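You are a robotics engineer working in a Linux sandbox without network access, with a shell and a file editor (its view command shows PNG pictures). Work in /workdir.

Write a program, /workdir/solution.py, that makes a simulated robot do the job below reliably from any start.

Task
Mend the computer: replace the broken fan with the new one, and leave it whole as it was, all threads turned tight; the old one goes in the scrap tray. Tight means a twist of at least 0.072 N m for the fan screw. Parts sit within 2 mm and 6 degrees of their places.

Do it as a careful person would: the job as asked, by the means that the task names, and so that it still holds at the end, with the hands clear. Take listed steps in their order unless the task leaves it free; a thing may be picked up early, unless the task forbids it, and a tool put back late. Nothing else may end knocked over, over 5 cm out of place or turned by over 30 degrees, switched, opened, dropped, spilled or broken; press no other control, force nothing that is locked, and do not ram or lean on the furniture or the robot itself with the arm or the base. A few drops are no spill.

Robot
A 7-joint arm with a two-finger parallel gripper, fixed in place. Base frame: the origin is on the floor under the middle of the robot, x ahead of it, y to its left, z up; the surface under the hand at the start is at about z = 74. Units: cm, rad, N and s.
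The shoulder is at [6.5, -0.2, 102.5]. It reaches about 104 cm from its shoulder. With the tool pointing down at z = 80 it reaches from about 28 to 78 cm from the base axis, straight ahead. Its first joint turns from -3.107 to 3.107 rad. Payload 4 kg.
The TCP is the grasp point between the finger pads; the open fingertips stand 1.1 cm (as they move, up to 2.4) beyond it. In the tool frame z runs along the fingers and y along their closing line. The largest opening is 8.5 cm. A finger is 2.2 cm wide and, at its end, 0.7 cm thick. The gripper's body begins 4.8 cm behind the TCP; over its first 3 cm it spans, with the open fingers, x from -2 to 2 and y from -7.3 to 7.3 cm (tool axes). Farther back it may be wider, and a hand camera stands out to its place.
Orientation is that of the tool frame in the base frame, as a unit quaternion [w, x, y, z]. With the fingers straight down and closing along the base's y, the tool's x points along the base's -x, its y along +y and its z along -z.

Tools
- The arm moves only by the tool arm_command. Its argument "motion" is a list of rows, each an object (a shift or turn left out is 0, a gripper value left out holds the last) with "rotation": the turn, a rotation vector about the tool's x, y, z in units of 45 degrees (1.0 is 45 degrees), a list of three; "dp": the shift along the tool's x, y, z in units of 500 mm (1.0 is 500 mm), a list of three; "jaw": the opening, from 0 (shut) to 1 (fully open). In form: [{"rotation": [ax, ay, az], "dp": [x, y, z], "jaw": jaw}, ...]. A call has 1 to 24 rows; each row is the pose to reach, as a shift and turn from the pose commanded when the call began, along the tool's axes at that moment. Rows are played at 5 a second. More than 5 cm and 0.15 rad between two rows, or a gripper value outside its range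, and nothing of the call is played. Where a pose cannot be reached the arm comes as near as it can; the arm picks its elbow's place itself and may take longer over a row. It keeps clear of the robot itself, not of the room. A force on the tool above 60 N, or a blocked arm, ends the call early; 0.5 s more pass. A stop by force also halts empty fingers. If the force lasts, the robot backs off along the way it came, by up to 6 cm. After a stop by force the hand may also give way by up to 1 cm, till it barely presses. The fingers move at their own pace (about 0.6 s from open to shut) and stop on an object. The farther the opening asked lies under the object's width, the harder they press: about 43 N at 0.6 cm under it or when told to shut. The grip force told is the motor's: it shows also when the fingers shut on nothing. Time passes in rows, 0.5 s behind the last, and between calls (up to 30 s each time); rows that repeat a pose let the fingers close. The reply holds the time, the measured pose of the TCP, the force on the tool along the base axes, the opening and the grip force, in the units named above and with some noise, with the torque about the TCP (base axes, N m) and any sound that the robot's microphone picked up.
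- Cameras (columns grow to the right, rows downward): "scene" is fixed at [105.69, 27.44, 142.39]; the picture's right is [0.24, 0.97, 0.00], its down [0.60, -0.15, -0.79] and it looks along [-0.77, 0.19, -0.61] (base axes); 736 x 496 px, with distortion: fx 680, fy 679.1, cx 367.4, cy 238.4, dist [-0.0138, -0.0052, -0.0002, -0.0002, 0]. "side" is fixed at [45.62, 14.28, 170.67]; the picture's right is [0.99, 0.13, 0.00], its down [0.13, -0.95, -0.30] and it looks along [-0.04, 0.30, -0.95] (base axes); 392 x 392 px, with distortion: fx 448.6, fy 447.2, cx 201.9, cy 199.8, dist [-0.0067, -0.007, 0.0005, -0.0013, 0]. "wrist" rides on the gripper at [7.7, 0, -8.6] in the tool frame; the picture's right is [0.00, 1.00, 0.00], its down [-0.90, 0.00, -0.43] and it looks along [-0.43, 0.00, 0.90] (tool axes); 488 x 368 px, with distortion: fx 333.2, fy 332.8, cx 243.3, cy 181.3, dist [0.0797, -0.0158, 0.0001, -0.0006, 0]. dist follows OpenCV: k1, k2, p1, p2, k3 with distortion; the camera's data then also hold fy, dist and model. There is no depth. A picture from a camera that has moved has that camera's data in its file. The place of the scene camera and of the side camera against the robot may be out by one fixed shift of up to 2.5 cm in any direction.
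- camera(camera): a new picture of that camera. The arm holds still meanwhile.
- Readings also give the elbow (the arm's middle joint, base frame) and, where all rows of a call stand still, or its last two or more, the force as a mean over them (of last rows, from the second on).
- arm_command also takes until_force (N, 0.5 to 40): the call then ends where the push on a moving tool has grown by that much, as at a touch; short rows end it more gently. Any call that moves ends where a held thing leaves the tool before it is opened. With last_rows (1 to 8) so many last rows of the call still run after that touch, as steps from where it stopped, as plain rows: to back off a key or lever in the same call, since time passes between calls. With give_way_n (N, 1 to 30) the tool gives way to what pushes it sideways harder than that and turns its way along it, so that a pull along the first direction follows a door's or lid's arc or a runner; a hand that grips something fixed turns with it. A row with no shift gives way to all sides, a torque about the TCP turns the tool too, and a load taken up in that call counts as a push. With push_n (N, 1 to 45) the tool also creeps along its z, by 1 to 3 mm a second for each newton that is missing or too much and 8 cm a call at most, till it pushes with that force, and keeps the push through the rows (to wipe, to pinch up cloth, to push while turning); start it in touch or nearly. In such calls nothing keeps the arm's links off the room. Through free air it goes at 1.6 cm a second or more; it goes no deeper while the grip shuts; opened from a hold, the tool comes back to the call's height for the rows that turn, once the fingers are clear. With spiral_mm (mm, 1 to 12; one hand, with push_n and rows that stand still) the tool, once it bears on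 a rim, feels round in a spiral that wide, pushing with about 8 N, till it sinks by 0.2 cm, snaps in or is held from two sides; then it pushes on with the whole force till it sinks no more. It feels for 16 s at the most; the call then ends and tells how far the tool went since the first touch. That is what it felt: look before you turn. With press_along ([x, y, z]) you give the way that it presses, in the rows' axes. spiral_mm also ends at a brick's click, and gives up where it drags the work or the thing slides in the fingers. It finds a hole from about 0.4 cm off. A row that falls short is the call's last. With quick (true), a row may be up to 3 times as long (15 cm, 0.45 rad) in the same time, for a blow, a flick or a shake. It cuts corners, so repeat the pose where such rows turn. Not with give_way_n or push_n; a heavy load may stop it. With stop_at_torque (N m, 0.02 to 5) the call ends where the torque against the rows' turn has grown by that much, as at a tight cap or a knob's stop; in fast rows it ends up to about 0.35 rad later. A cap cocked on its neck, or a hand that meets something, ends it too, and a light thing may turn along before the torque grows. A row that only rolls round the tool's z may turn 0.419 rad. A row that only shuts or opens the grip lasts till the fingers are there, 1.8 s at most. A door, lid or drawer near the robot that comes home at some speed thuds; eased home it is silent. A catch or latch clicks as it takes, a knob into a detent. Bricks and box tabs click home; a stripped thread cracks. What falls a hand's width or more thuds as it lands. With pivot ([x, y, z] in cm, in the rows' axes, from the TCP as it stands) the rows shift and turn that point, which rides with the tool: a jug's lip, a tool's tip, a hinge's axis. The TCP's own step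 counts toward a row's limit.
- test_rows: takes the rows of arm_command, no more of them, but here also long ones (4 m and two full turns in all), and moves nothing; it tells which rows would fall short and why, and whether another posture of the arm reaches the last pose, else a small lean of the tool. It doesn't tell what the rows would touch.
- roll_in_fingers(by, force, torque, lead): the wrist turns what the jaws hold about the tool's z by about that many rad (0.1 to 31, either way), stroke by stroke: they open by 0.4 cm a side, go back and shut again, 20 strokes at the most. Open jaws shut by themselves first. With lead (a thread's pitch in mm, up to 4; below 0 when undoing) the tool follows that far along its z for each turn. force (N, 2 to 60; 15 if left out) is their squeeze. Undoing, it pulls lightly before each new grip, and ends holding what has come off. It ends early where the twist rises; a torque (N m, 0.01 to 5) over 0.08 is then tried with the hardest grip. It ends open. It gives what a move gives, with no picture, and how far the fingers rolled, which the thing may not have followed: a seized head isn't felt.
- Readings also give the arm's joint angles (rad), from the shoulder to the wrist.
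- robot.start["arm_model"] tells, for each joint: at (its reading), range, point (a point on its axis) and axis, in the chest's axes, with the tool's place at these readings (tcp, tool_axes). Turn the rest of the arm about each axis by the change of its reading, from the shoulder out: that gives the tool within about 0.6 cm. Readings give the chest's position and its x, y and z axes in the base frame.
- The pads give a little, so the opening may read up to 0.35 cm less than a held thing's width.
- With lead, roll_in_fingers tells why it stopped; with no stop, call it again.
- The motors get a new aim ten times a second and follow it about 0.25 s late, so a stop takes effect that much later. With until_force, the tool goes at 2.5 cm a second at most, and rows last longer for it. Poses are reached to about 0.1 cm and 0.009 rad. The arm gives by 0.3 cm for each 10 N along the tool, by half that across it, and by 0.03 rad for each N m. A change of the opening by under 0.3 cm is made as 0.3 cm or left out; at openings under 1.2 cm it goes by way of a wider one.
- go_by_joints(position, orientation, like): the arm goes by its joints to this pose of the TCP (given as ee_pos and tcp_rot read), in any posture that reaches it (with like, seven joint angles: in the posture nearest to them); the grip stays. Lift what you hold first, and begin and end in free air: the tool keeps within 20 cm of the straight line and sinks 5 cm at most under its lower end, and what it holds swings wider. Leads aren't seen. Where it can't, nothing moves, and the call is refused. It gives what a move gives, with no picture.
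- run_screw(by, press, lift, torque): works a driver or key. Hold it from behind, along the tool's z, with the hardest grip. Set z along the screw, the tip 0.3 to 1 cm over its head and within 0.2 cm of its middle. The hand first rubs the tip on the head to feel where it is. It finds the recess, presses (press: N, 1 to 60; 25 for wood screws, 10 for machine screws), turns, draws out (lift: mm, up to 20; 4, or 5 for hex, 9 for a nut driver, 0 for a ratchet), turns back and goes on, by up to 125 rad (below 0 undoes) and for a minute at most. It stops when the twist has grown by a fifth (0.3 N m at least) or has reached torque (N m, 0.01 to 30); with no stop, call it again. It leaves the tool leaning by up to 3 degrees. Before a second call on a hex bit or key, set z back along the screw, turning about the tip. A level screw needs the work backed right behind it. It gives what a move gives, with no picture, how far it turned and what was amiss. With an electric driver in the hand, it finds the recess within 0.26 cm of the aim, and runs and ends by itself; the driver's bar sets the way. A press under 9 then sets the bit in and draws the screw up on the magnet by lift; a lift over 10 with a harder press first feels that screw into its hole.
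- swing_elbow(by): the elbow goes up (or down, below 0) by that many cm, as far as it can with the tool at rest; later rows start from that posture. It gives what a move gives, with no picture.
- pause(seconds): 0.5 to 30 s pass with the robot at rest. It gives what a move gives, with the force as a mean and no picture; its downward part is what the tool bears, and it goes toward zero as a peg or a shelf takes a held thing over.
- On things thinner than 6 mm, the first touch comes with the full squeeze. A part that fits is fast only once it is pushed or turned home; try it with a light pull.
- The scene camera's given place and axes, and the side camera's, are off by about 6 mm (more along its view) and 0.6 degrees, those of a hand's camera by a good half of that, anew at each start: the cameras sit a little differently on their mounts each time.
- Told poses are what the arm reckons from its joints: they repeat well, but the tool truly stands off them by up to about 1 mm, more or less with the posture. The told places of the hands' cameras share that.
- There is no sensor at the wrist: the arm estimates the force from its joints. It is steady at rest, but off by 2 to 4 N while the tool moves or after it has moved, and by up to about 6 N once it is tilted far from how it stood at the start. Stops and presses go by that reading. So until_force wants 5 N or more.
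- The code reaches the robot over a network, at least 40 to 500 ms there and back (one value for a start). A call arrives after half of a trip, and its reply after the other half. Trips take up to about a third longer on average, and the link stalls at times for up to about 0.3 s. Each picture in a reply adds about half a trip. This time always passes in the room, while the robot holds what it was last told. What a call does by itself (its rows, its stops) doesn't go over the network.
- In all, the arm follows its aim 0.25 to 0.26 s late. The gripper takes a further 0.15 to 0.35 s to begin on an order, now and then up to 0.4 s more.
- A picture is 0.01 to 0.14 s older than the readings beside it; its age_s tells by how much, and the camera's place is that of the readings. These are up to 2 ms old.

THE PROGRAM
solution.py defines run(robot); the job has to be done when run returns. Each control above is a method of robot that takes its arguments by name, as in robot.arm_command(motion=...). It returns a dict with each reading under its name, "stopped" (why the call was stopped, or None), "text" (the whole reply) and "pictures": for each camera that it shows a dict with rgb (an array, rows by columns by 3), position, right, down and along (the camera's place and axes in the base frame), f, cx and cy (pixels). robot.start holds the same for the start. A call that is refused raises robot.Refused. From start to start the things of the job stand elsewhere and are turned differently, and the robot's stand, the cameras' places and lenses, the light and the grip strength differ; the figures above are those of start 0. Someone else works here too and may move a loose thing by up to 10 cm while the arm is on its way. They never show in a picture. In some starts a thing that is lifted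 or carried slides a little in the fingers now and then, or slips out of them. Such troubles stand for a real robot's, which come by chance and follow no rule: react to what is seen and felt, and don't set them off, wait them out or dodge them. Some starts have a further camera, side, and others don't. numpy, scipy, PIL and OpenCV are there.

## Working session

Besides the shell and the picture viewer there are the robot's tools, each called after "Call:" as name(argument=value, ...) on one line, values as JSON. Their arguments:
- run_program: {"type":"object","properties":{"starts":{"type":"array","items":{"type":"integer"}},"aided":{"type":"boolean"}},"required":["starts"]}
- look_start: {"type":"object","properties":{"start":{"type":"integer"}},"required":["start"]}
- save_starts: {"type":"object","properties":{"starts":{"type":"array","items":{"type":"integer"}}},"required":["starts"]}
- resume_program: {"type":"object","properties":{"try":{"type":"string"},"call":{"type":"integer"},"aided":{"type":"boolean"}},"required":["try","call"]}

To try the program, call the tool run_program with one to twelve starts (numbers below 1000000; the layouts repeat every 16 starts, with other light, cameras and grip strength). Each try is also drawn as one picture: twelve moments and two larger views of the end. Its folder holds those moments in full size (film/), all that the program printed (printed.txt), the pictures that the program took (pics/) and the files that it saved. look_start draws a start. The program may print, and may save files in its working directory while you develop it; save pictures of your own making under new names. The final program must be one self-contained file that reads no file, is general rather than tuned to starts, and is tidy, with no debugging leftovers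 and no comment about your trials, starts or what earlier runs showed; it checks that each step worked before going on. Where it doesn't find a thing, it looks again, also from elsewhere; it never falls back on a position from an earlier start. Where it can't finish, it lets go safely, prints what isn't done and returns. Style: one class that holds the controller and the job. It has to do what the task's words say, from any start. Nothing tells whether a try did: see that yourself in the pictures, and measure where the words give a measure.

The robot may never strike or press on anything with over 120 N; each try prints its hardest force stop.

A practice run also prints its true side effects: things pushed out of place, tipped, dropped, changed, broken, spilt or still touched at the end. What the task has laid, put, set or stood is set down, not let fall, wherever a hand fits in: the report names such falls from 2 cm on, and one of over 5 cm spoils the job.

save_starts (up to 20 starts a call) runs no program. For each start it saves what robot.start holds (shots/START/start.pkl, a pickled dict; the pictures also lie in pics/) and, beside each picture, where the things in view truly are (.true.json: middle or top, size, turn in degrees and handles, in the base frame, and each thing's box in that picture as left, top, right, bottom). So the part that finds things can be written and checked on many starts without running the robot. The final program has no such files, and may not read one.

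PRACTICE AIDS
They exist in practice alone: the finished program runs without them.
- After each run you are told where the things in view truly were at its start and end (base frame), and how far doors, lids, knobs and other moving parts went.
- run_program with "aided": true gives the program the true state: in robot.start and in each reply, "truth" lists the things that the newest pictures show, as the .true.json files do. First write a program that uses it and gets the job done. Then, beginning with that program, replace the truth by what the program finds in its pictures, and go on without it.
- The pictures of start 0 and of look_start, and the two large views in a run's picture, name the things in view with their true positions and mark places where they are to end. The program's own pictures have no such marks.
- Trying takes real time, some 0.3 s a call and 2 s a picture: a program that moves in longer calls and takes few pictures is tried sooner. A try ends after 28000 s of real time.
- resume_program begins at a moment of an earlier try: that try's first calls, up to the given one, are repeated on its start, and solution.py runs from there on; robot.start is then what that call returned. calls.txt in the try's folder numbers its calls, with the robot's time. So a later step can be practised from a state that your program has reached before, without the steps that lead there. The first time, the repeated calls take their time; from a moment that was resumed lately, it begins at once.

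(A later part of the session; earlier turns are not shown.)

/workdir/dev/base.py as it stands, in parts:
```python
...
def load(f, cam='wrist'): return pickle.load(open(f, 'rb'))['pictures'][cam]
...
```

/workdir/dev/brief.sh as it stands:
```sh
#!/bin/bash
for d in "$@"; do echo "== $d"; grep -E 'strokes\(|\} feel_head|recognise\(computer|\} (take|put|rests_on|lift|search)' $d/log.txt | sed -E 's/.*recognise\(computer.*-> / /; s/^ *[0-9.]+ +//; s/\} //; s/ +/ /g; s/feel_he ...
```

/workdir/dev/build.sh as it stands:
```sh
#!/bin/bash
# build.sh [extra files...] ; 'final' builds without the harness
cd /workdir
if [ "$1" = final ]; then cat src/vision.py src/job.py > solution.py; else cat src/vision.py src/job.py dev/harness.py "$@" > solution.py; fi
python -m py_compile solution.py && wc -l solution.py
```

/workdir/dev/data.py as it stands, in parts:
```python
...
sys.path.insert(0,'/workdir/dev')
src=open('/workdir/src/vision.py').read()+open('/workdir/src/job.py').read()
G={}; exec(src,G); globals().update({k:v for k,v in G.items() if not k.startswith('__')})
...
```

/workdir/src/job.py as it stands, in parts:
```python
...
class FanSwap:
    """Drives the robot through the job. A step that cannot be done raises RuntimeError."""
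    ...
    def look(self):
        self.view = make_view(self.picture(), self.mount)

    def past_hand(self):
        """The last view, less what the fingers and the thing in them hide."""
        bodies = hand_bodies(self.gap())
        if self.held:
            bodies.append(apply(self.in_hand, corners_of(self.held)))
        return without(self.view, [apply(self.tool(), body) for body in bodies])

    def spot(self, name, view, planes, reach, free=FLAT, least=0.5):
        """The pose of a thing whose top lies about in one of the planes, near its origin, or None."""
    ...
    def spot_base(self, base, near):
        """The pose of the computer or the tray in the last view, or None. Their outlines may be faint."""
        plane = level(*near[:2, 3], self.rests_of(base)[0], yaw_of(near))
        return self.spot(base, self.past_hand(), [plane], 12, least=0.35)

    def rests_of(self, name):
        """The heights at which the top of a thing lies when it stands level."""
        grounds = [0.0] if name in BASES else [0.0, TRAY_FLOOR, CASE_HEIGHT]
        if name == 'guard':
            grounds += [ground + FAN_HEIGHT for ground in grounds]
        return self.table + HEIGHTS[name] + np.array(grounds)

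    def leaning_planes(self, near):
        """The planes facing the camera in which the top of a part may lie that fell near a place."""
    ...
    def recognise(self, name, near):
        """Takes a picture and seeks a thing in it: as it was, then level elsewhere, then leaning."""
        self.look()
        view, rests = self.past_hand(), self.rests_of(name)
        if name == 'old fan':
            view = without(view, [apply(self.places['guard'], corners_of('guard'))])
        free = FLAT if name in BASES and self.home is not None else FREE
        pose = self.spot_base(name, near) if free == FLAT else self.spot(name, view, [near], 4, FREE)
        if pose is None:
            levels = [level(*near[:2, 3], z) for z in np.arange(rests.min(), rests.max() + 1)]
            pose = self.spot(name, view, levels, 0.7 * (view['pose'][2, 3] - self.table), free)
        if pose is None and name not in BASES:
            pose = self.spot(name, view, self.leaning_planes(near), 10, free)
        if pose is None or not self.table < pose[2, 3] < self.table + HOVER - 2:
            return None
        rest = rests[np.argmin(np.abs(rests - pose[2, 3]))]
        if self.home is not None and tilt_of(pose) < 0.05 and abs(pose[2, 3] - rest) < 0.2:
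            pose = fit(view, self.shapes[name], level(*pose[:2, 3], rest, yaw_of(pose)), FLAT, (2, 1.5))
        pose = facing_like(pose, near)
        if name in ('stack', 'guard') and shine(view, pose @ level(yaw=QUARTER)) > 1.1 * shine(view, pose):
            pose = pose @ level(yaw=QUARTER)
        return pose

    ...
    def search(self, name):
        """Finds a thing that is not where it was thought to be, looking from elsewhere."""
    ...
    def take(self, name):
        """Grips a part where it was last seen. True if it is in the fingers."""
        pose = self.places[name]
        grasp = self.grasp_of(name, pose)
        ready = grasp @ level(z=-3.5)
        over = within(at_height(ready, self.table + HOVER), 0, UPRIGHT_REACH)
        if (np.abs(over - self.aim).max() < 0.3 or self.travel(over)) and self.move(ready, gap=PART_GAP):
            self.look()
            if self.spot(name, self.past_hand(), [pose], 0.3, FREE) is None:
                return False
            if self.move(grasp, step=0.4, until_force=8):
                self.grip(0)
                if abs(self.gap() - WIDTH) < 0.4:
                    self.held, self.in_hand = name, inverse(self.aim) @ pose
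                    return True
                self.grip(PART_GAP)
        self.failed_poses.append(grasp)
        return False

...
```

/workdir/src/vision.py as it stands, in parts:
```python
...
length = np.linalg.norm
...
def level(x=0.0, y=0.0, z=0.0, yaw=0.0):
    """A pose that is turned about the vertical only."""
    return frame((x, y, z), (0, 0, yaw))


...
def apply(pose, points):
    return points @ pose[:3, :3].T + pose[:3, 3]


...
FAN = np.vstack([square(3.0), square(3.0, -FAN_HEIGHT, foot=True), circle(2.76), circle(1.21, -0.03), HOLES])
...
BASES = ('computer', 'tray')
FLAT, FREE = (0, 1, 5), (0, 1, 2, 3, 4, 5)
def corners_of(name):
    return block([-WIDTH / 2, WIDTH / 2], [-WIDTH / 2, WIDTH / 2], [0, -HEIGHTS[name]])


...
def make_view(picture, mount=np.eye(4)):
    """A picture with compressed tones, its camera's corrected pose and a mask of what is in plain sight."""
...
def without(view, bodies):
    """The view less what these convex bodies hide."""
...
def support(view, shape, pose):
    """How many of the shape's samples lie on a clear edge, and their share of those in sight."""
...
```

```bash
cd /workdir && cat > dev/ready.py <<'EOF'
import re,glob,sys,numpy as np
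out=[]
for d in sorted(glob.glob('/workdir/runs/*')):
    if int(d.split('/')[-1][:3])<35: continue
    try: L=open(d+'/log.txt').read().split('\n')
    except OSError: continue
    for i,l in enumerate(L):
        m=re.search(r'spot\(([a-z ]+), view, \[1:\(([-0-9.]+) ([-0-9.]+) ([-0-9.]+) y.* t([0-9.]+)\)\], 0.300.*-> \(([-0-9.]+) ([-0-9.]+) ([-0-9.]+) y[-0-9.]+ t([0-9.]+)\) sup ([0-9.]+)',l)
        if m:
            a=np.array([float(m[k]) for k in (2,3,4)]); b=np.array([float(m[k]) for k in (6,7,8)])
            out.append((round(float(np.linalg.norm(a-b)),2),d.split('/')[-1],i+1,m[1],m[5],m[9],m[10]))
out.sort()
print(len(out),np.percentile([o[0] for o in out],[50,90,97]))
for o in out[-16:]: print(o)
EOF
python dev/ready.py
python - <<'EOF'
p='/workdir/src/job.py'
s=open(p).read()
a=s[s.index('''        """Takes a picture and seeks a thing in it: as it was'''):s.index("        if pose is None or not self.table < pose[2, 3]")]
print(a)
b='''        """Takes a picture and seeks a thing in it: as it was, level elsewhere or leaning. Clear fits come first."""
        self.look()
        view, rests = self.past_hand(), self.rests_of(name)
        if name == 'old fan':
            view = without(view, [apply(self.places['guard'], corners_of('guard'))])
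        levels = [level(*near[:2, 3], z) for z in np.arange(rests.min(), rests.max() + 1)]
        searches = [([near], 4), (levels, 0.7 * (view['pose'][2, 3] - self.table))]
        if name not in BASES:
            searches.append((self.leaning_planes(near), 10))
        free = FLAT if name in BASES and self.home is not None else FREE
        pose = self.spot_base(name, near) if free == FLAT else None
        for least, (planes, reach) in product((0.7, 0.5), searches):
            if pose is None:
                pose = self.spot(name, view, planes, reach, free, least)
'''
open(p,'w').write(s.replace(a,b))
EOF
awk 'length>120' src/*.py
```

```text
402 [0.05 0.09 0.12]
(0.11, '057_start89', 552, 'stack', '0.0', '0.1', '0.81')
(0.11, '058_start92', 322, 'guard', '0.0', '0.3', '0.94')
(0.12, '042_start65', 249, 'old fan', '0.0', '0.2', '0.97')
(0.12, '042_start65', 424, 'old fan', '0.0', '0.2', '0.91')
(0.12, '043_start60', 192, 'guard', '0.0', '0.1', '0.81')
(0.13, '038_start13', 223, 'stack', '0.0', '0.1', '0.76')
(0.14, '042_start62', 391, 'guard', '62.8', '62.6', '0.64')
(0.14, '043_start60', 222, 'old fan', '0.0', '0.3', '0.94')
(0.14, '043_start60', 355, 'stack', '0.0', '0.2', '0.83')
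(0.15, '056_start87', 624, 'stack', '0.0', '0.1', '0.79')
(0.21, '042_start64', 309, 'old fan', '0.0', '1.4', '0.51')
(0.31, '042_start65', 334, 'old fan', '2.9', '0.4', '0.51')
(0.35, '042_start63', 379, 'old fan', '35.5', '38.8', '0.55')
(0.36, '039_start46', 322, 'new fan', '7.0', '0.2', '0.99')
(0.45, '058_start94', 266, 'new fan', '2.4', '1.8', '0.53')
(0.56, '042_start62', 296, 'old fan', '4.3', '14.4', '0.53')
        """Takes a picture and seeks a thing in it: as it was, then level elsewhere, then leaning."""
        self.look()
        view, rests = self.past_hand(), self.rests_of(name)
        if name == 'old fan':
            view = without(view, [apply(self.places['guard'], corners_of('guard'))])
        free = FLAT if name in BASES and self.home is not None else FREE
        pose = self.spot_base(name, near) if free == FLAT else self.spot(name, view, [near], 4, FREE)
        if pose is None:
            levels = [level(*near[:2, 3], z) for z in np.arange(rests.min(), rests.max() + 1)]
            pose = self.spot(name, view, levels, 0.7 * (view['pose'][2, 3] - self.table), free)
        if pose is None and name not in BASES:
            pose = self.spot(name, view, self.leaning_planes(near), 10, free)
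```

```bash
cd /workdir && python - <<'EOF'
p='/workdir/src/job.py'
s=open(p).read()
a='''            if self.spot(name, self.past_hand(), [pose], 0.3, FREE) is None:
                return False
'''
b='''            seen = self.spot(name, self.past_hand(), [pose], 0.3, FREE)
            if seen is None or length(seen[:3, 3] - pose[:3, 3]) > 0.35:
                return False
'''
assert s.count(a)==1
open(p,'w').write(s.replace(a,b))
EOF
dev/build.sh dev/tortA.py
```

```text
1034 solution.py
```

Call:
run_program(starts=[94,92,44,46,96,97], aided=true)

```text
start 94: the program ran to its end; ended at 943 s after 385 calls; force stops 0; side effects: none; picture: runs/059_start94/film.png
truly, at the start (base frame, cm): new fan middle [27.6, 33.3, 74.7], turned 21.0 degrees; finger guard middle [45.0, 37.9, 80.3], turned 0.0 degrees; fan screw middle [42.6, 35.4, 79.5], turned 0.0 degrees; fan screw middle [47.5, 40.3, 79.5], turned 0.0 degrees; broken fan middle [45.0, 37.9, 79.1], turned 0.0 degrees; scrap tray top [28.3, 46.7, 74.4], turned -13.0 degrees; mini computer middle [45.0, 37.9, 77.2], turned 0.0 degrees; yellow cross screwdriver middle [66.0, 33.1, 75.5], turned 39.0 degrees
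truly, at the end (base frame, cm): new fan middle [45.0, 38.0, 79.1], turned 0.0 degrees; finger guard middle [45.0, 37.9, 80.3], turned 0.0 degrees; fan screw middle [42.5, 35.5, 79.5], turned 127.0 degrees; fan screw middle [47.4, 40.4, 79.5], turned 157.0 degrees; broken fan middle [28.5, 46.8, 75.1], turned 77.0 degrees; scrap tray top [28.3, 46.7, 74.4], turned -13.0 degrees; scrap tray middle [28.3, 46.7, 75.1], turned -13.0 degrees; mini computer middle [45.0, 37.9, 77.2], turned 0.0 degrees; leaflet middle [44.4, 70.6, 87.3], turned 15.0 degrees; yellow cross screwdriver middle [66.0, 33.1, 75.5], turned 39.0 degrees
INJECT stack h 2.9
The stack slipped out of the fingers.
INJECT new fan h 3.7
The new fan slipped out of the fingers.
INJECT guard h 2.9
The guard slipped out of the fingers.
The new fan is fitted, its screws are tight and the old one lies in the tray.

start 92: the program ran to its end; ended at 993 s after 363 calls; force stops 0; side effects: none; picture: runs/059_start92/film.png
truly, at the start (base frame, cm): new fan middle [25.0, 35.6, 74.7], turned 178.0 degrees; finger guard middle [45.0, 42.9, 80.3], turned 0.0 degrees; fan screw middle [42.6, 40.4, 79.5], turned 0.0 degrees; fan screw middle [47.5, 45.3, 79.5], turned 0.0 degrees; broken fan middle [45.0, 42.9, 79.1], turned 0.0 degrees; scrap tray top [26.0, 51.5, 74.4], turned -27.0 degrees
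truly, at the end (base frame, cm): new fan middle [45.0, 43.0, 79.1], turned 180.0 degrees; finger guard middle [44.9, 42.9, 80.3], turned 0.0 degrees; fan screw middle [42.5, 40.5, 79.5], turned 103.0 degrees; fan screw middle [47.4, 45.3, 79.5], turned 159.0 degrees; broken fan middle [26.3, 51.5, 75.1], turned 63.0 degrees; scrap tray top [26.0, 51.5, 74.4], turned -27.0 degrees; scrap tray middle [26.0, 51.5, 75.1], turned -27.0 degrees; mini computer middle [44.9, 42.9, 77.2], turned 0.0 degrees; leaflet middle [49.0, 76.0, 87.3], turned 14.0 degrees; yellow cross screwdriver middle [62.1, 38.0, 75.5], turned 35.0 degrees
INJECT stack h 2.5
The stack slipped out of the fingers.
INJECT new fan h 1.9
The new fan slipped out of the fingers.
INJECT guard h 2.8
The guard slipped out of the fingers.
The new fan is fitted, its screws are tight and the old one lies in the tray.

start 44: the program ran to its end; ended at 970 s after 387 calls; force stops 0; side effects: none; picture: runs/059_start44/film.png
truly, at the start (base frame, cm): new fan middle [25.0, 35.6, 74.7], turned 178.0 degrees; finger guard middle [45.0, 42.9, 80.3], turned 0.0 degrees; fan screw middle [42.6, 40.4, 79.5], turned 0.0 degrees; fan screw middle [47.5, 45.3, 79.5], turned 0.0 degrees; broken fan middle [45.0, 42.9, 79.1], turned 0.0 degrees; scrap tray top [26.0, 51.5, 74.4], turned -27.0 degrees; scrap tray middle [26.0, 51.5, 75.1], turned -27.0 degrees
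truly, at the end (base frame, cm): new fan middle [45.0, 42.9, 79.1], turned -180.0 degrees; finger guard middle [45.0, 42.8, 80.3], turned 0.0 degrees; fan screw middle [42.6, 40.4, 79.5], turned 105.0 degrees; fan screw middle [47.5, 45.3, 79.5], turned 138.0 degrees; broken fan middle [26.9, 52.8, 75.1], turned 63.0 degrees; scrap tray top [26.0, 51.5, 74.4], turned -27.0 degrees; scrap tray middle [26.0, 51.5, 75.1], turned -27.0 degrees; mini computer middle [45.0, 42.9, 77.2], turned 0.0 degrees; leaflet middle [49.0, 76.0, 87.3], turned 14.0 degrees; yellow cross screwdriver middle [62.1, 38.0, 75.5], turned 35.0 degrees
INJECT stack h 3.2
The stack slipped out of the fingers.
INJECT new fan h 1.2
The new fan slipped out of the fingers.
INJECT guard h 1.0
The guard slipped out of the fingers.
The new fan is fitted, its screws are tight and the old one lies in the tray.

start 46: the program ran to its end; ended at 997 s after 373 calls; force stops 0; side effects: none; picture: runs/059_start46/film.png
truly, at the start (base frame, cm): new fan middle [27.6, 33.3, 74.7], turned 21.0 degrees; finger guard middle [45.0, 37.9, 80.3], turned 0.0 degrees; fan screw middle [42.6, 35.4, 79.5], turned 0.0 degrees; fan screw middle [47.5, 40.3, 79.5], turned 0.0 degrees; broken fan middle [45.0, 37.9, 79.1], turned 0.0 degrees; scrap tray top [28.3, 46.7, 74.4], turned -13.0 degrees; scrap tray middle [28.3, 46.7, 75.1], turned -13.0 degrees
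truly, at the end (base frame, cm): new fan middle [44.9, 37.9, 79.1], turned 0.0 degrees; finger guard middle [44.9, 37.8, 80.3], turned 0.0 degrees; fan screw middle [42.5, 35.4, 79.5], turned 119.0 degrees; fan screw middle [47.4, 40.3, 79.5], turned 96.0 degrees; broken fan middle [28.4, 46.8, 75.1], turned 77.0 degrees; scrap tray top [28.3, 46.7, 74.4], turned -13.0 degrees; scrap tray middle [28.3, 46.7, 75.1], turned -13.0 degrees; mini computer middle [45.0, 37.9, 77.2], turned 0.0 degrees; leaflet middle [44.4, 70.6, 87.3], turned 15.0 degrees; yellow cross screwdriver middle [66.0, 33.1, 75.5], turned 39.0 degrees
INJECT stack h 3.0
The stack slipped out of the fingers.
INJECT new fan h 1.7
The new fan slipped out of the fingers.
INJECT guard h 3.0
The guard slipped out of the fingers.
The new fan is fitted, its screws are tight and the old one lies in the tray.

start 96: the program ran to its end; ended at 1027 s after 395 calls; force stops 0; side effects: none; picture: runs/059_start96/film.png
truly, at the start (base frame, cm): new fan middle [31.6, 34.4, 74.7], turned -76.0 degrees; finger guard middle [55.0, 42.9, 80.3], turned 0.0 degrees; fan screw middle [52.6, 40.4, 79.5], turned 0.0 degrees; fan screw middle [57.5, 45.3, 79.5], turned 0.0 degrees; broken fan middle [55.0, 42.9, 79.1], turned 0.0 degrees; scrap tray top [37.5, 57.7, 74.4], turned -18.0 degrees; scrap tray middle [37.5, 57.7, 75.1], turned -18.0 degrees; mini computer middle [55.0, 42.9, 77.2], turned 0.0 degrees
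truly, at the end (base frame, cm): new fan middle [55.0, 43.0, 79.1], turned -90.0 degrees; finger guard middle [55.0, 42.9, 80.3], turned 0.0 degrees; fan screw middle [52.5, 40.5, 79.5], turned 130.0 degrees; fan screw middle [57.4, 45.4, 79.5], turned 172.0 degrees; broken fan middle [37.7, 57.5, 75.1], turned 71.0 degrees; scrap tray top [37.5, 57.7, 74.4], turned -18.0 degrees; scrap tray middle [37.5, 57.7, 75.1], turned -18.0 degrees; leaflet middle [48.2, 79.1, 87.3], turned 2.0 degrees; mini computer middle [55.0, 42.9, 77.2], turned 0.0 degrees
INJECT stack h 2.2
The stack slipped out of the fingers.
INJECT new fan h 3.0
The new fan slipped out of the fingers.
INJECT guard h 2.9
The guard slipped out of the fingers.
The new fan is fitted, its screws are tight and the old one lies in the tray.

start 97: the program ran to its end; ended at 1092 s after 443 calls; force stops 0; side effects: none; picture: runs/059_start97/film.png
truly, at the start (base frame, cm): new fan middle [23.9, 44.5, 74.7], turned -155.0 degrees; finger guard middle [45.0, 47.9, 80.3], turned 0.0 degrees; fan screw middle [42.6, 45.4, 79.5], turned 0.0 degrees; fan screw middle [47.5, 50.3, 79.5], turned 0.0 degrees; broken fan middle [45.0, 47.9, 79.1], turned 0.0 degrees; scrap tray top [39.0, 62.6, 74.4], turned 0.0 degrees
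truly, at the end (base frame, cm): new fan middle [44.9, 48.0, 79.1], turned 180.0 degrees; finger guard middle [44.9, 47.9, 80.3], turned 0.0 degrees; fan screw middle [42.4, 45.5, 79.5], turned 121.0 degrees; fan screw middle [47.4, 50.4, 79.5], turned 120.0 degrees; broken fan middle [39.0, 62.4, 75.1], turned 0.0 degrees; scrap tray top [39.0, 62.6, 74.4], turned 0.0 degrees; scrap tray middle [39.0, 62.6, 75.1], turned 0.0 degrees; mini computer middle [44.9, 48.0, 77.2], turned 0.0 degrees; leaflet middle [39.5, 81.4, 87.3], turned 3.0 degrees; yellow cross screwdriver middle [61.8, 43.1, 75.5], turned 25.0 degrees
INJECT stack h 1.6
INJECT guard h 1.4
The guard slipped out of the fingers.
INJECT new fan h 1.5
The new fan slipped out of the fingers.
The new fan is fitted, its screws are tight and the old one lies in the tray.
```

```bash
cd /workdir && python dev/fits.py 59; cat > tmp/replay.py <<'EOF'
import json,re,sys,numpy as np,time
from PIL import Image
exec(open('/workdir/src/vision.py').read()+open('/workdir/src/job.py').read())
import glob
def case(d,line):
    L=open(d+'/log.txt').read().split('\n')
    k=sum('PIC wrist' in l for l in L[:line])
    f=sorted(glob.glob(d+'/pics/*_wrist.png'))[k]
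    p=json.load(open(f[:-4]+'.json')); p['rgb']=np.array(Image.open(f).convert('RGB'))
    m=re.search(r'\[1:\(([-0-9.]+) ([-0-9.]+) ([-0-9.]+) y([-0-9.]+)',L[line-1])
    near=level(*[float(m[i]) for i in (1,2,3)],np.radians(float(m[4])))
    j=FanSwap.__new__(FanSwap); j.table=74.0; j.home=np.eye(4); j.shapes={'new fan':FAN}; j.places={}
    j.view=make_view(p); j.look=lambda:None; j.past_hand=lambda:j.view
    t=time.time(); r=j.recognise('new fan',near)
    print(d,line,'was',L[line-1].split('->')[1],'| now',np.round(r[:3,3],2),round(support(j.view,FAN,r)[1],2),'| truth',re.search(r'new\[[^\]]*\]',L[line-2])[0],'%.1fs'%(time.time()-t))
for d,l in [('058_start94',257),('058_start94',276),('058_start92',436),('058_start92',452),('039_start44',275),('039_start46',297),('039_start46',313)]: case('/workdir/runs/'+d,l)
EOF
python tmp/replay.py; dev/build.sh dev/tortB.py
```

```text
('guard', 'held') 28 [0.76 0.77 0.8  0.84]
('guard', 'ready') 13 [0.86 0.86 0.87 0.89]
('guard', 'rec') 26 [0.83 0.84 0.84 0.92]
('new fan', 'held') 18 [0.88 0.89 0.91 0.94]
('new fan', 'ready') 12 [0.97 0.97 0.97 0.98]
('new fan', 'rec') 20 [0.95 0.95 0.95 0.98]
('old fan', 'held') 3 [0.97 0.97 0.97 0.98]
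('old fan', 'ready') 1 [0.97 0.97 0.97 0.97]
('old fan', 'rec') 9 [0.9  0.91 0.95 1.  ]
('stack', 'held') 14 [0.7  0.71 0.72 0.77]
('stack', 'ready') 18 [0.77 0.77 0.79 0.86]
('stack', 'rec') 20 [0.87 0.87 0.89 0.92]
/workdir/runs/058_start94 257 was  (27.98 32.92 76.71 y20.2 t2.4) sup 0.59 | now [27.76 33.31 75.5 ] 0.98 | truth new[27.6, 33.3, 74.7] 3.6s
/workdir/runs/058_start94 276 was  (25.83 32.23 76.55 y19.5 t1.0) sup 0.63 | now [25.51 32.59 75.5 ] 0.97 | truth new[25.4, 32.6, 74.7] 3.5s
/workdir/runs/058_start92 436 was  (25.33 34.86 77.10 y-0.9 t6.0) sup 0.57 | now [25.04 35.23 75.5 ] 0.98 | truth new[25.0, 35.6, 74.7] 3.5s
/workdir/runs/058_start92 452 was  (25.27 34.92 76.64 y-2.0 t0.9) sup 0.57 | now [25.05 35.22 75.5 ] 0.98 | truth new[25.0, 35.6, 74.7] 3.7s
/workdir/runs/039_start44 275 was  (25.66 36.86 76.45 y-4.3 t0.3) sup 0.54 | now [25.2  36.85 75.5 ] 0.93 | truth new[25.1, 36.7, 74.7] 4.0s
/workdir/runs/039_start46 297 was  (34.30 29.05 76.44 y24.9 t0.6) sup 0.56 | now [34.36 29.16 75.9 ] 0.9 | truth new[34.0, 29.5, 74.7] 3.5s
/workdir/runs/039_start46 313 was  (34.09 29.19 75.73 y25.1 t7.0) sup 0.58 | now [34.35 29.18 75.9 ] 0.9 | truth new[34.0, 29.5, 74.7] 0.3s
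1034 solution.py
```

Call:
run_program(starts=[98,99,100,101,102,103,104,105], aided=true)

```text
start 98: the program ran to its end; ended at 984 s after 380 calls; force stops 0; side effects: none; picture: runs/060_start98/film.png
truly, at the start (base frame, cm): new fan middle [27.7, 36.4, 74.7], turned -85.0 degrees; finger guard middle [40.0, 37.9, 80.3], turned 0.0 degrees; fan screw middle [37.6, 35.4, 79.5], turned 0.0 degrees; fan screw middle [42.5, 40.3, 79.5], turned 0.0 degrees; broken fan middle [40.0, 37.9, 79.1], turned 0.0 degrees; scrap tray top [14.2, 39.8, 74.4], turned 175.0 degrees; scrap tray middle [14.2, 39.8, 75.1], turned 175.0 degrees; leaflet middle [32.0, 60.9, 87.3], turned -5.0 degrees; mini computer middle [40.0, 37.9, 77.2], turned 0.0 degrees
truly, at the end (base frame, cm): new fan middle [39.9, 38.0, 79.1], turned -90.0 degrees; finger guard middle [39.9, 37.9, 80.3], turned 0.0 degrees; fan screw middle [37.5, 35.5, 79.5], turned 127.0 degrees; fan screw middle [42.4, 40.4, 79.5], turned 132.0 degrees; broken fan middle [14.4, 39.9, 75.1], turned 84.0 degrees; scrap tray top [14.2, 39.8, 74.4], turned 175.0 degrees; scrap tray middle [14.2, 39.8, 75.1], turned 175.0 degrees; leaflet middle [32.0, 60.9, 87.3], turned -5.0 degrees; mini computer middle [39.9, 38.0, 77.2], turned 0.0 degrees
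INJECT new fan f 0.27
The new fan slipped out of the fingers.
The new fan is fitted, its screws are tight and the old one lies in the tray.

start 99: the program ran to its end; ended at 1107 s after 381 calls; force stops 0; side effects: none; picture: runs/060_start99/film.png
truly, at the start (base frame, cm): new fan middle [27.0, 31.4, 74.7], turned -58.0 degrees; finger guard middle [40.0, 37.9, 80.3], turned 0.0 degrees; fan screw middle [37.6, 35.4, 79.5], turned 0.0 degrees; fan screw middle [42.5, 40.3, 79.5], turned 0.0 degrees; broken fan middle [40.0, 37.9, 79.1], turned 0.0 degrees; scrap tray top [13.7, 35.8, 74.4], turned 177.0 degrees; scrap tray middle [13.7, 35.8, 75.1], turned 177.0 degrees; mini computer middle [40.0, 37.9, 77.2], turned 0.0 degrees
truly, at the end (base frame, cm): new fan middle [40.1, 38.0, 79.1], turned -90.0 degrees; finger guard middle [40.1, 37.9, 80.3], turned 0.0 degrees; fan screw middle [37.6, 35.5, 79.5], turned 136.0 degrees; fan screw middle [42.5, 40.4, 79.5], turned 133.0 degrees; broken fan middle [13.9, 35.9, 75.1], turned 87.0 degrees; scrap tray top [13.7, 35.8, 74.4], turned 177.0 degrees; scrap tray middle [13.7, 35.8, 75.1], turned 177.0 degrees; mini computer middle [40.0, 38.0, 77.2], turned 0.0 degrees; leaflet middle [45.9, 62.5, 87.3], turned -2.0 degrees
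INJECT guard f 0.65
The guard slipped out of the fingers.
The guard slipped out of the fingers.
The new fan is fitted, its screws are tight and the old one lies in the tray.

start 100: the program ran to its end; ended at 939 s after 370 calls; force stops 0; side effects: none; picture: runs/060_start100/film.png
truly, at the start (base frame, cm): new fan middle [25.6, 40.8, 74.7], turned -90.0 degrees; finger guard middle [50.0, 42.9, 80.3], turned 0.0 degrees; fan screw middle [47.6, 40.4, 79.5], turned 0.0 degrees; fan screw middle [52.5, 45.3, 79.5], turned 0.0 degrees; broken fan middle [50.0, 42.9, 79.1], turned 0.0 degrees; scrap tray top [33.2, 52.7, 74.4], turned 19.0 degrees; scrap tray middle [33.2, 52.7, 75.1], turned 19.0 degrees; leaflet middle [36.7, 74.8, 87.3], turned 5.0 degrees; mini computer middle [50.0, 42.9, 77.2], turned 0.0 degrees
truly, at the end (base frame, cm): new fan middle [49.9, 42.9, 79.1], turned -90.0 degrees; finger guard middle [49.9, 42.8, 80.3], turned 0.0 degrees; fan screw middle [47.4, 40.4, 79.5], turned 158.0 degrees; fan screw middle [52.3, 45.3, 79.5], turned 163.0 degrees; broken fan middle [33.0, 52.4, 75.1], turned 19.0 degrees; scrap tray top [33.2, 52.7, 74.4], turned 19.0 degrees; scrap tray middle [33.2, 52.7, 75.1], turned 19.0 degrees; leaflet middle [36.7, 74.8, 87.3], turned 5.0 degrees; mini computer middle [49.9, 42.9, 77.2], turned 0.0 degrees; yellow cross screwdriver middle [66.9, 36.4, 75.5], turned 31.0 degrees
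INJECT new fan f 0.21
The new fan slipped out of the fingers.
The new fan is fitted, its screws are tight and the old one lies in the tray.

start 101: the program ran to its end; ended at 1033 s after 391 calls; force stops 0; side effects: none; picture: runs/060_start101/film.png
truly, at the start (base frame, cm): new fan middle [19.1, 50.9, 74.7], turned -85.0 degrees; finger guard middle [45.0, 42.9, 80.3], turned 0.0 degrees; fan screw middle [42.6, 40.4, 79.5], turned 0.0 degrees; fan screw middle [47.5, 45.3, 79.5], turned 0.0 degrees; broken fan middle [45.0, 42.9, 79.1], turned 0.0 degrees; scrap tray top [30.3, 54.6, 74.4], turned -7.0 degrees; yellow cross screwdriver middle [61.3, 38.2, 75.5], turned 31.0 degrees; mini computer middle [45.0, 42.9, 77.2], turned 0.0 degrees
truly, at the end (base frame, cm): new fan middle [45.1, 42.9, 79.1], turned -91.0 degrees; finger guard middle [45.0, 42.8, 80.3], turned -1.0 degrees; fan screw middle [42.5, 40.4, 79.5], turned 151.0 degrees; fan screw middle [47.5, 45.3, 79.5], turned 153.0 degrees; broken fan middle [30.1, 54.6, 75.1], turned 83.0 degrees; scrap tray top [30.3, 54.7, 74.4], turned -7.0 degrees; scrap tray middle [30.3, 54.7, 75.1], turned -7.0 degrees; leaflet middle [41.9, 72.6, 87.3], turned -1.0 degrees; mini computer middle [45.0, 42.9, 77.2], turned -1.0 degrees; yellow cross screwdriver middle [61.3, 38.2, 75.5], turned 31.0 degrees
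INJECT guard f 0.07
The guard slipped out of the fingers.
The new fan is fitted, its screws are tight and the old one lies in the tray.

start 102: the program ran to its end; ended at 1009 s after 352 calls; force stops 0; side effects: none; picture: runs/060_start102/film.png
truly, at the start (base frame, cm): new fan middle [33.1, 40.0, 74.7], turned 107.0 degrees; finger guard middle [45.0, 37.9, 80.3], turned 0.0 degrees; fan screw middle [42.6, 35.4, 79.5], turned 0.0 degrees; fan screw middle [47.5, 40.3, 79.5], turned 0.0 degrees; broken fan middle [45.0, 37.9, 79.1], turned 0.0 degrees; scrap tray top [19.8, 42.7, 74.4], turned 91.0 degrees; mini computer middle [45.0, 37.9, 77.2], turned 0.0 degrees; scrap tray middle [19.8, 42.7, 75.1], turned 91.0 degrees; leaflet middle [43.6, 66.2, 87.3], turned -4.0 degrees
truly, at the end (base frame, cm): new fan middle [45.0, 38.0, 79.1], turned 90.0 degrees; finger guard middle [45.0, 38.0, 80.3], turned 0.0 degrees; fan screw middle [42.6, 35.5, 79.5], turned -168.0 degrees; fan screw middle [47.5, 40.5, 79.5], turned 162.0 degrees; broken fan middle [20.0, 42.8, 75.1], turned 92.0 degrees; scrap tray top [19.8, 42.7, 74.4], turned 91.0 degrees; scrap tray middle [19.8, 42.7, 75.1], turned 91.0 degrees; mini computer middle [45.1, 38.0, 77.2], turned 0.0 degrees; leaflet middle [43.6, 66.2, 87.3], turned -4.0 degrees
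INJECT new fan f 0.99
The new fan slipped out of the fingers.
The new fan is fitted, its screws are tight and the old one lies in the tray.

start 103: the program ran to its end; ended at 1010 s after 371 calls; force stops 0; side effects: none; picture: runs/060_start103/film.png
truly, at the start (base frame, cm): new fan middle [33.1, 38.4, 74.7], turned -80.0 degrees; finger guard middle [55.0, 42.9, 80.3], turned 0.0 degrees; fan screw middle [52.6, 40.4, 79.5], turned 0.0 degrees; fan screw middle [57.5, 45.3, 79.5], turned 0.0 degrees; broken fan middle [55.0, 42.9, 79.1], turned 0.0 degrees; scrap tray top [37.3, 50.6, 74.4], turned -18.0 degrees; mini computer middle [55.0, 42.9, 77.2], turned 0.0 degrees; scrap tray middle [37.3, 50.6, 75.1], turned -18.0 degrees; yellow cross screwdriver middle [72.0, 37.6, 75.5], turned 25.0 degrees
truly, at the end (base frame, cm): new fan middle [55.0, 42.9, 79.1], turned -90.0 degrees; finger guard middle [55.0, 42.8, 80.3], turned 0.0 degrees; fan screw middle [52.5, 40.4, 79.5], turned 142.0 degrees; fan screw middle [57.4, 45.3, 79.5], turned -58.0 degrees; broken fan middle [37.6, 50.5, 75.1], turned 72.0 degrees; scrap tray top [37.3, 50.6, 74.4], turned -18.0 degrees; scrap tray middle [37.3, 50.6, 75.1], turned -18.0 degrees; mini computer middle [55.0, 42.9, 77.2], turned 0.0 degrees; leaflet middle [51.9, 78.5, 87.3], turned 3.0 degrees; yellow cross screwdriver middle [72.0, 37.6, 75.5], turned 25.0 degrees
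INJECT guard f 0.92
The guard slipped out of the fingers.
The new fan is fitted, its screws are tight and the old one lies in the tray.

start 104: the program ran to its end; ended at 868 s after 226 calls; force stops 0; side effects: none; picture: runs/060_start104/film.png
truly, at the start (base frame, cm): new fan middle [26.6, 44.3, 74.7], turned 38.0 degrees; finger guard middle [50.0, 52.9, 80.3], turned 0.0 degrees; fan screw middle [47.6, 50.4, 79.5], turned 0.0 degrees; fan screw middle [52.5, 55.3, 79.5], turned 0.0 degrees; broken fan middle [50.0, 52.9, 79.1], turned 0.0 degrees; scrap tray top [28.8, 64.0, 74.4], turned -5.0 degrees; scrap tray middle [28.8, 64.0, 75.1], turned -5.0 degrees
truly, at the end (base frame, cm): new fan middle [26.6, 44.3, 74.7], turned 38.0 degrees; finger guard middle [33.7, 54.7, 74.8], turned -174.0 degrees; broken fan middle [33.6, 54.6, 75.9], turned -174.0 degrees; scrap tray top [28.8, 64.0, 74.4], turned -5.0 degrees; mini computer middle [48.7, 51.3, 77.2], turned 0.0 degrees; scrap tray middle [28.8, 64.0, 75.1], turned -5.0 degrees
INJECT stack f 0.35
The stack slipped out of the fingers.
Stopped: the stack was not found. Not done: put the old fan in the tray, fit the new fan, fit the guard, tighten the screws, look the work over.

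start 105: the program ran to its end; ended at 936 s after 362 calls; force stops 0; side effects: none; picture: runs/060_start105/film.png
truly, at the start (base frame, cm): new fan middle [29.5, 37.2, 74.7], turned -95.0 degrees; finger guard middle [50.0, 42.9, 80.3], turned 0.0 degrees; fan screw middle [47.6, 40.4, 79.5], turned 0.0 degrees; fan screw middle [52.5, 45.3, 79.5], turned 0.0 degrees; broken fan middle [50.0, 42.9, 79.1], turned 0.0 degrees; scrap tray top [29.3, 52.0, 74.4], turned -6.0 degrees; scrap tray middle [29.3, 52.0, 75.1], turned -6.0 degrees
truly, at the end (base frame, cm): new fan middle [50.1, 43.0, 79.1], turned -180.0 degrees; finger guard middle [50.1, 42.9, 80.3], turned 0.0 degrees; fan screw middle [47.6, 40.5, 79.5], turned 119.0 degrees; fan screw middle [52.5, 45.4, 79.5], turned 151.0 degrees; broken fan middle [29.4, 52.2, 75.1], turned 83.0 degrees; scrap tray top [29.1, 52.1, 74.4], turned -7.0 degrees; scrap tray middle [29.1, 52.1, 75.1], turned -7.0 degrees; mini computer middle [50.1, 42.9, 77.2], turned 0.0 degrees; leaflet middle [49.1, 77.9, 87.3], turned -3.0 degrees; yellow cross screwdriver middle [67.5, 37.4, 75.5], turned 25.0 degrees
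INJECT guard f 0.50
The guard slipped out of the fingers.
The new fan is fitted, its screws are tight and the old one lies in the tray.
```

```bash
cd /workdir && python dev/fits.py 60 | grep -v "^('\(guard\|new fan\|old fan\|stack\)'"; n=$(grep -n "bring(new fan" runs/056_start90/log.txt | head -1 | cut -d: -f1); sed -n "$n,$((n+75))p" runs/056_start90/log.txt | grep -E "take|lift|put|grip|PIC|False" | sed -E 's/guard\[.*//' | cut -c1-210; dev/build.sh dev/tortC.py
```

```text
 428.0 bring(new fan, computer) {
             PIC wrist new[30.4, 29.8, 74.7] y25.0 t0; 
 432.4   take(new fan) {
           PIC wrist new[30.4, 29.8, 74.7] y25.0 t0; 
 437.7   } take -> False
             PIC wrist new[30.4, 29.8, 74.7] y25.0 t0; 
             PIC wrist new[30.4, 29.8, 74.7] y25.0 t0; 
 448.2   take(new fan) {
           PIC wrist new[30.4, 29.8, 74.7] y25.0 t0; 
 455.6     grip(0) -> None p[30.45, 30.02, 76.18] e[0.04 0.03 0.07] F[0.4, -0.8, 0.2] gap6.02/34  
 455.6   } take -> True
 455.6   put(computer) {
 455.6     lift(82.923) {
 458.6     } lift -> True
           PIC wrist new[44.5, 37.8, 81.0] y0.0 t4; 
 461.1     spot(computer, view, [1:(44.99 38.06 78.42 y0.4 t0.0)], 12, least=0.350) -> (45.17 38.04 78.42 y1.4 t0.0) sup 0.98
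 466.9       grip(7.400) -> None p[46.04, 38.28, 84.25] e[ 0.11 -0.09  0.21] F[1.1, -2.8, -1.6] gap7.42/0  
 466.9     move((45.69 38.33 84.00 y91.9 t4.8), step=0.800) -> False p[46.04, 38.28, 84.25] e[ 0.11 -0.09  0.21] F[1.1, -2.8, -1.6] gap7.42/0  
 466.9   } put -> False
             PIC wrist new[44.4, 37.3, 79.1] y-12.0 t0; 
 470.2   take(new fan) {
           PIC wrist new[44.4, 37.3, 79.1] y-12.0 t0; 
 484.8     grip(0) -> None p[44.46, 37.35, 80.73] e[ 0.14 -0.1   0.22] F[-0.6, -3.0, -1.1] gap6.05/34  
 484.8   } take -> True
 484.8   put(computer) {
 484.8     lift(82.923) {
 486.6     } lift -> True
           PIC wrist new[45.3, 37.9, 82.1] y2.0 t0; 
1026 solution.py
```

Call:
run_program(starts=[106,107,108,110], aided=true)

```text
start 106: the program ran to its end; ended at 1033 s after 421 calls; force stops 0; side effects: none; picture: runs/061_start106/film.png
truly, at the start (base frame, cm): new fan middle [30.4, 29.8, 74.7], turned 25.0 degrees; finger guard middle [45.0, 37.9, 80.3], turned 0.0 degrees; fan screw middle [42.6, 35.4, 79.5], turned 0.0 degrees; fan screw middle [47.5, 40.3, 79.5], turned 0.0 degrees; broken fan middle [45.0, 37.9, 79.1], turned 0.0 degrees; scrap tray top [25.4, 47.5, 74.4], turned -82.0 degrees; yellow cross screwdriver middle [61.4, 32.8, 75.5], turned 28.0 degrees; mini computer middle [45.0, 37.9, 77.2], turned 0.0 degrees
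truly, at the end (base frame, cm): new fan middle [45.0, 38.1, 79.1], turned 0.0 degrees; finger guard middle [45.0, 38.0, 80.3], turned 0.0 degrees; fan screw middle [42.5, 35.6, 79.5], turned 125.0 degrees; fan screw middle [47.5, 40.4, 79.5], turned 127.0 degrees; broken fan middle [25.4, 47.4, 75.1], turned 8.0 degrees; scrap tray top [25.4, 47.5, 74.4], turned -82.0 degrees; scrap tray middle [25.4, 47.5, 75.1], turned -82.0 degrees; mini computer middle [45.0, 38.0, 77.2], turned -1.0 degrees; leaflet middle [48.9, 71.3, 87.3], turned 18.0 degrees; yellow cross screwdriver middle [61.4, 32.8, 75.5], turned 28.0 degrees
INJECT old fan f 0.51
The new fan is fitted, its screws are tight and the old one lies in the tray.

start 107: the program ran to its end; ended at 1069 s after 416 calls; force stops 0; side effects: none; picture: runs/061_start107/film.png
truly, at the start (base frame, cm): new fan middle [26.5, 38.2, 74.7], turned 108.0 degrees; finger guard middle [40.0, 47.9, 80.3], turned 0.0 degrees; fan screw middle [37.6, 45.4, 79.5], turned 0.0 degrees; fan screw middle [42.5, 50.3, 79.5], turned 0.0 degrees; broken fan middle [40.0, 47.9, 79.1], turned 0.0 degrees; scrap tray top [24.0, 56.5, 74.4], turned -24.0 degrees; yellow cross screwdriver middle [58.0, 42.4, 75.5], turned 36.0 degrees; mini computer middle [40.0, 47.9, 77.2], turned 0.0 degrees
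truly, at the end (base frame, cm): new fan middle [40.0, 47.9, 79.1], turned 90.0 degrees; finger guard middle [40.0, 47.9, 80.3], turned 0.0 degrees; broken fan middle [24.3, 56.6, 75.1], turned 156.0 degrees; scrap tray top [24.0, 56.5, 74.4], turned -24.0 degrees; scrap tray middle [24.0, 56.5, 75.1], turned -24.0 degrees; mini computer middle [40.0, 47.9, 77.2], turned 0.0 degrees; leaflet middle [36.3, 80.5, 87.3], turned -13.0 degrees; yellow cross screwdriver middle [58.0, 42.4, 75.5], turned 36.0 degrees
INJECT old fan f 0.18
The new fan is fitted, its screws are tight and the old one lies in the tray.

start 108: the program ran to its end; ended at 1135 s after 413 calls; force stops 0; side effects: none; picture: runs/061_start108/film.png
truly, at the start (base frame, cm): new fan middle [25.0, 35.6, 74.7], turned 178.0 degrees; finger guard middle [45.0, 42.9, 80.3], turned 0.0 degrees; fan screw middle [42.6, 40.4, 79.5], turned 0.0 degrees; fan screw middle [47.5, 45.3, 79.5], turned 0.0 degrees; broken fan middle [45.0, 42.9, 79.1], turned 0.0 degrees; scrap tray top [26.0, 51.5, 74.4], turned -27.0 degrees; scrap tray middle [26.0, 51.5, 75.1], turned -27.0 degrees
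truly, at the end (base frame, cm): new fan middle [45.1, 43.0, 79.1], turned -180.0 degrees; finger guard middle [45.0, 43.0, 80.3], turned 0.0 degrees; fan screw middle [42.6, 40.5, 79.5], turned 120.0 degrees; fan screw middle [47.5, 45.5, 79.5], turned 169.0 degrees; broken fan middle [26.2, 51.5, 75.1], turned -117.0 degrees; scrap tray top [26.0, 51.5, 74.4], turned -27.0 degrees; scrap tray middle [26.0, 51.5, 75.1], turned -27.0 degrees; mini computer middle [45.0, 43.0, 77.2], turned 0.0 degrees; leaflet middle [49.0, 76.0, 87.3], turned 14.0 degrees; yellow cross screwdriver middle [62.1, 38.0, 75.5], turned 35.0 degrees
INJECT old fan f 0.40
The new fan is fitted, its screws are tight and the old one lies in the tray.

start 110: the program ran to its end; ended at 1188 s after 445 calls; force stops 0; side effects: none; picture: runs/061_start110/film.png
truly, at the start (base frame, cm): new fan middle [27.6, 33.3, 74.7], turned 21.0 degrees; finger guard middle [45.0, 37.9, 80.3], turned 0.0 degrees; fan screw middle [42.6, 35.4, 79.5], turned 0.0 degrees; fan screw middle [47.5, 40.3, 79.5], turned 0.0 degrees; broken fan middle [45.0, 37.9, 79.1], turned 0.0 degrees; scrap tray top [28.3, 46.7, 74.4], turned -13.0 degrees; mini computer middle [45.0, 37.9, 77.2], turned 0.0 degrees; scrap tray middle [28.3, 46.7, 75.1], turned -13.0 degrees; yellow cross screwdriver middle [66.0, 33.1, 75.5], turned 39.0 degrees
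truly, at the end (base frame, cm): new fan middle [45.1, 37.9, 79.1], turned 180.0 degrees; finger guard middle [45.1, 38.0, 80.3], turned 0.0 degrees; fan screw middle [42.6, 35.5, 79.5], turned -171.0 degrees; fan screw middle [47.5, 40.4, 79.5], turned 159.0 degrees; broken fan middle [28.0, 47.0, 75.1], turned 77.0 degrees; scrap tray top [28.0, 46.8, 74.4], turned -13.0 degrees; scrap tray middle [28.0, 46.8, 75.1], turned -13.0 degrees; mini computer middle [45.0, 37.9, 77.2], turned 0.0 degrees; leaflet middle [44.4, 70.6, 87.3], turned 15.0 degrees; yellow cross screwdriver middle [66.0, 33.1, 75.5], turned 39.0 degrees
INJECT old fan f 0.51
The new fan is fitted, its screws are tight and the old one lies in the tray.
```

```bash
cd /workdir && grep "PIC wrist" runs/061_start107/log.txt | tail -3 | cut -c1-260; dev/brief.sh runs/061_start107 | tail -1 | grep -oE "h[0-9.]+ s[0-9]+" | tr '\n' ' '; echo; dev/build.sh final && cp solution.py dev/final_062.py && grep -nE "truth|open\(|INJECT|harness|log" solution.py; python -m pyflakes solution.py 2>/dev/null
```

```text
               PIC wrist new[40.0, 47.9, 79.1] y90.0 t0; guard[40.0, 47.9, 80.3] y0.0 t0; screw[37.5, 45.5, 79.5] y108.0 t0; screw[42.4, 50.3, 79.5] y131.0 t0; bro[24.3, 56.6, 75.1] y156.0 t0; compu[40.0, 47.9, 77.2] y0.0 t0;
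               PIC wrist new[40.0, 47.9, 79.1] y90.0 t0; guard[40.0, 47.9, 80.3] y0.0 t0; screw[37.5, 45.5, 79.5] y108.0 t0; screw[42.4, 50.3, 79.5] y131.0 t0; bro[24.3, 56.6, 75.1] y156.0 t0; compu[40.0, 47.9, 77.2] y0.0 t0;
               PIC wrist new[40.0, 47.9, 79.1] y90.0 t0; guard[40.0, 47.9, 80.3] y0.0 t0; bro[24.3, 56.6, 75.1] y156.0 t0; compu[40.0, 47.9, 77.2] y0.0 t0;
h0.409 s9 h0.689 s4 h0.379 s9 h0.689 s4 h0.729 s8 h0.379 s8 h0.689 s8 h0.389 s8 
953 solution.py
```

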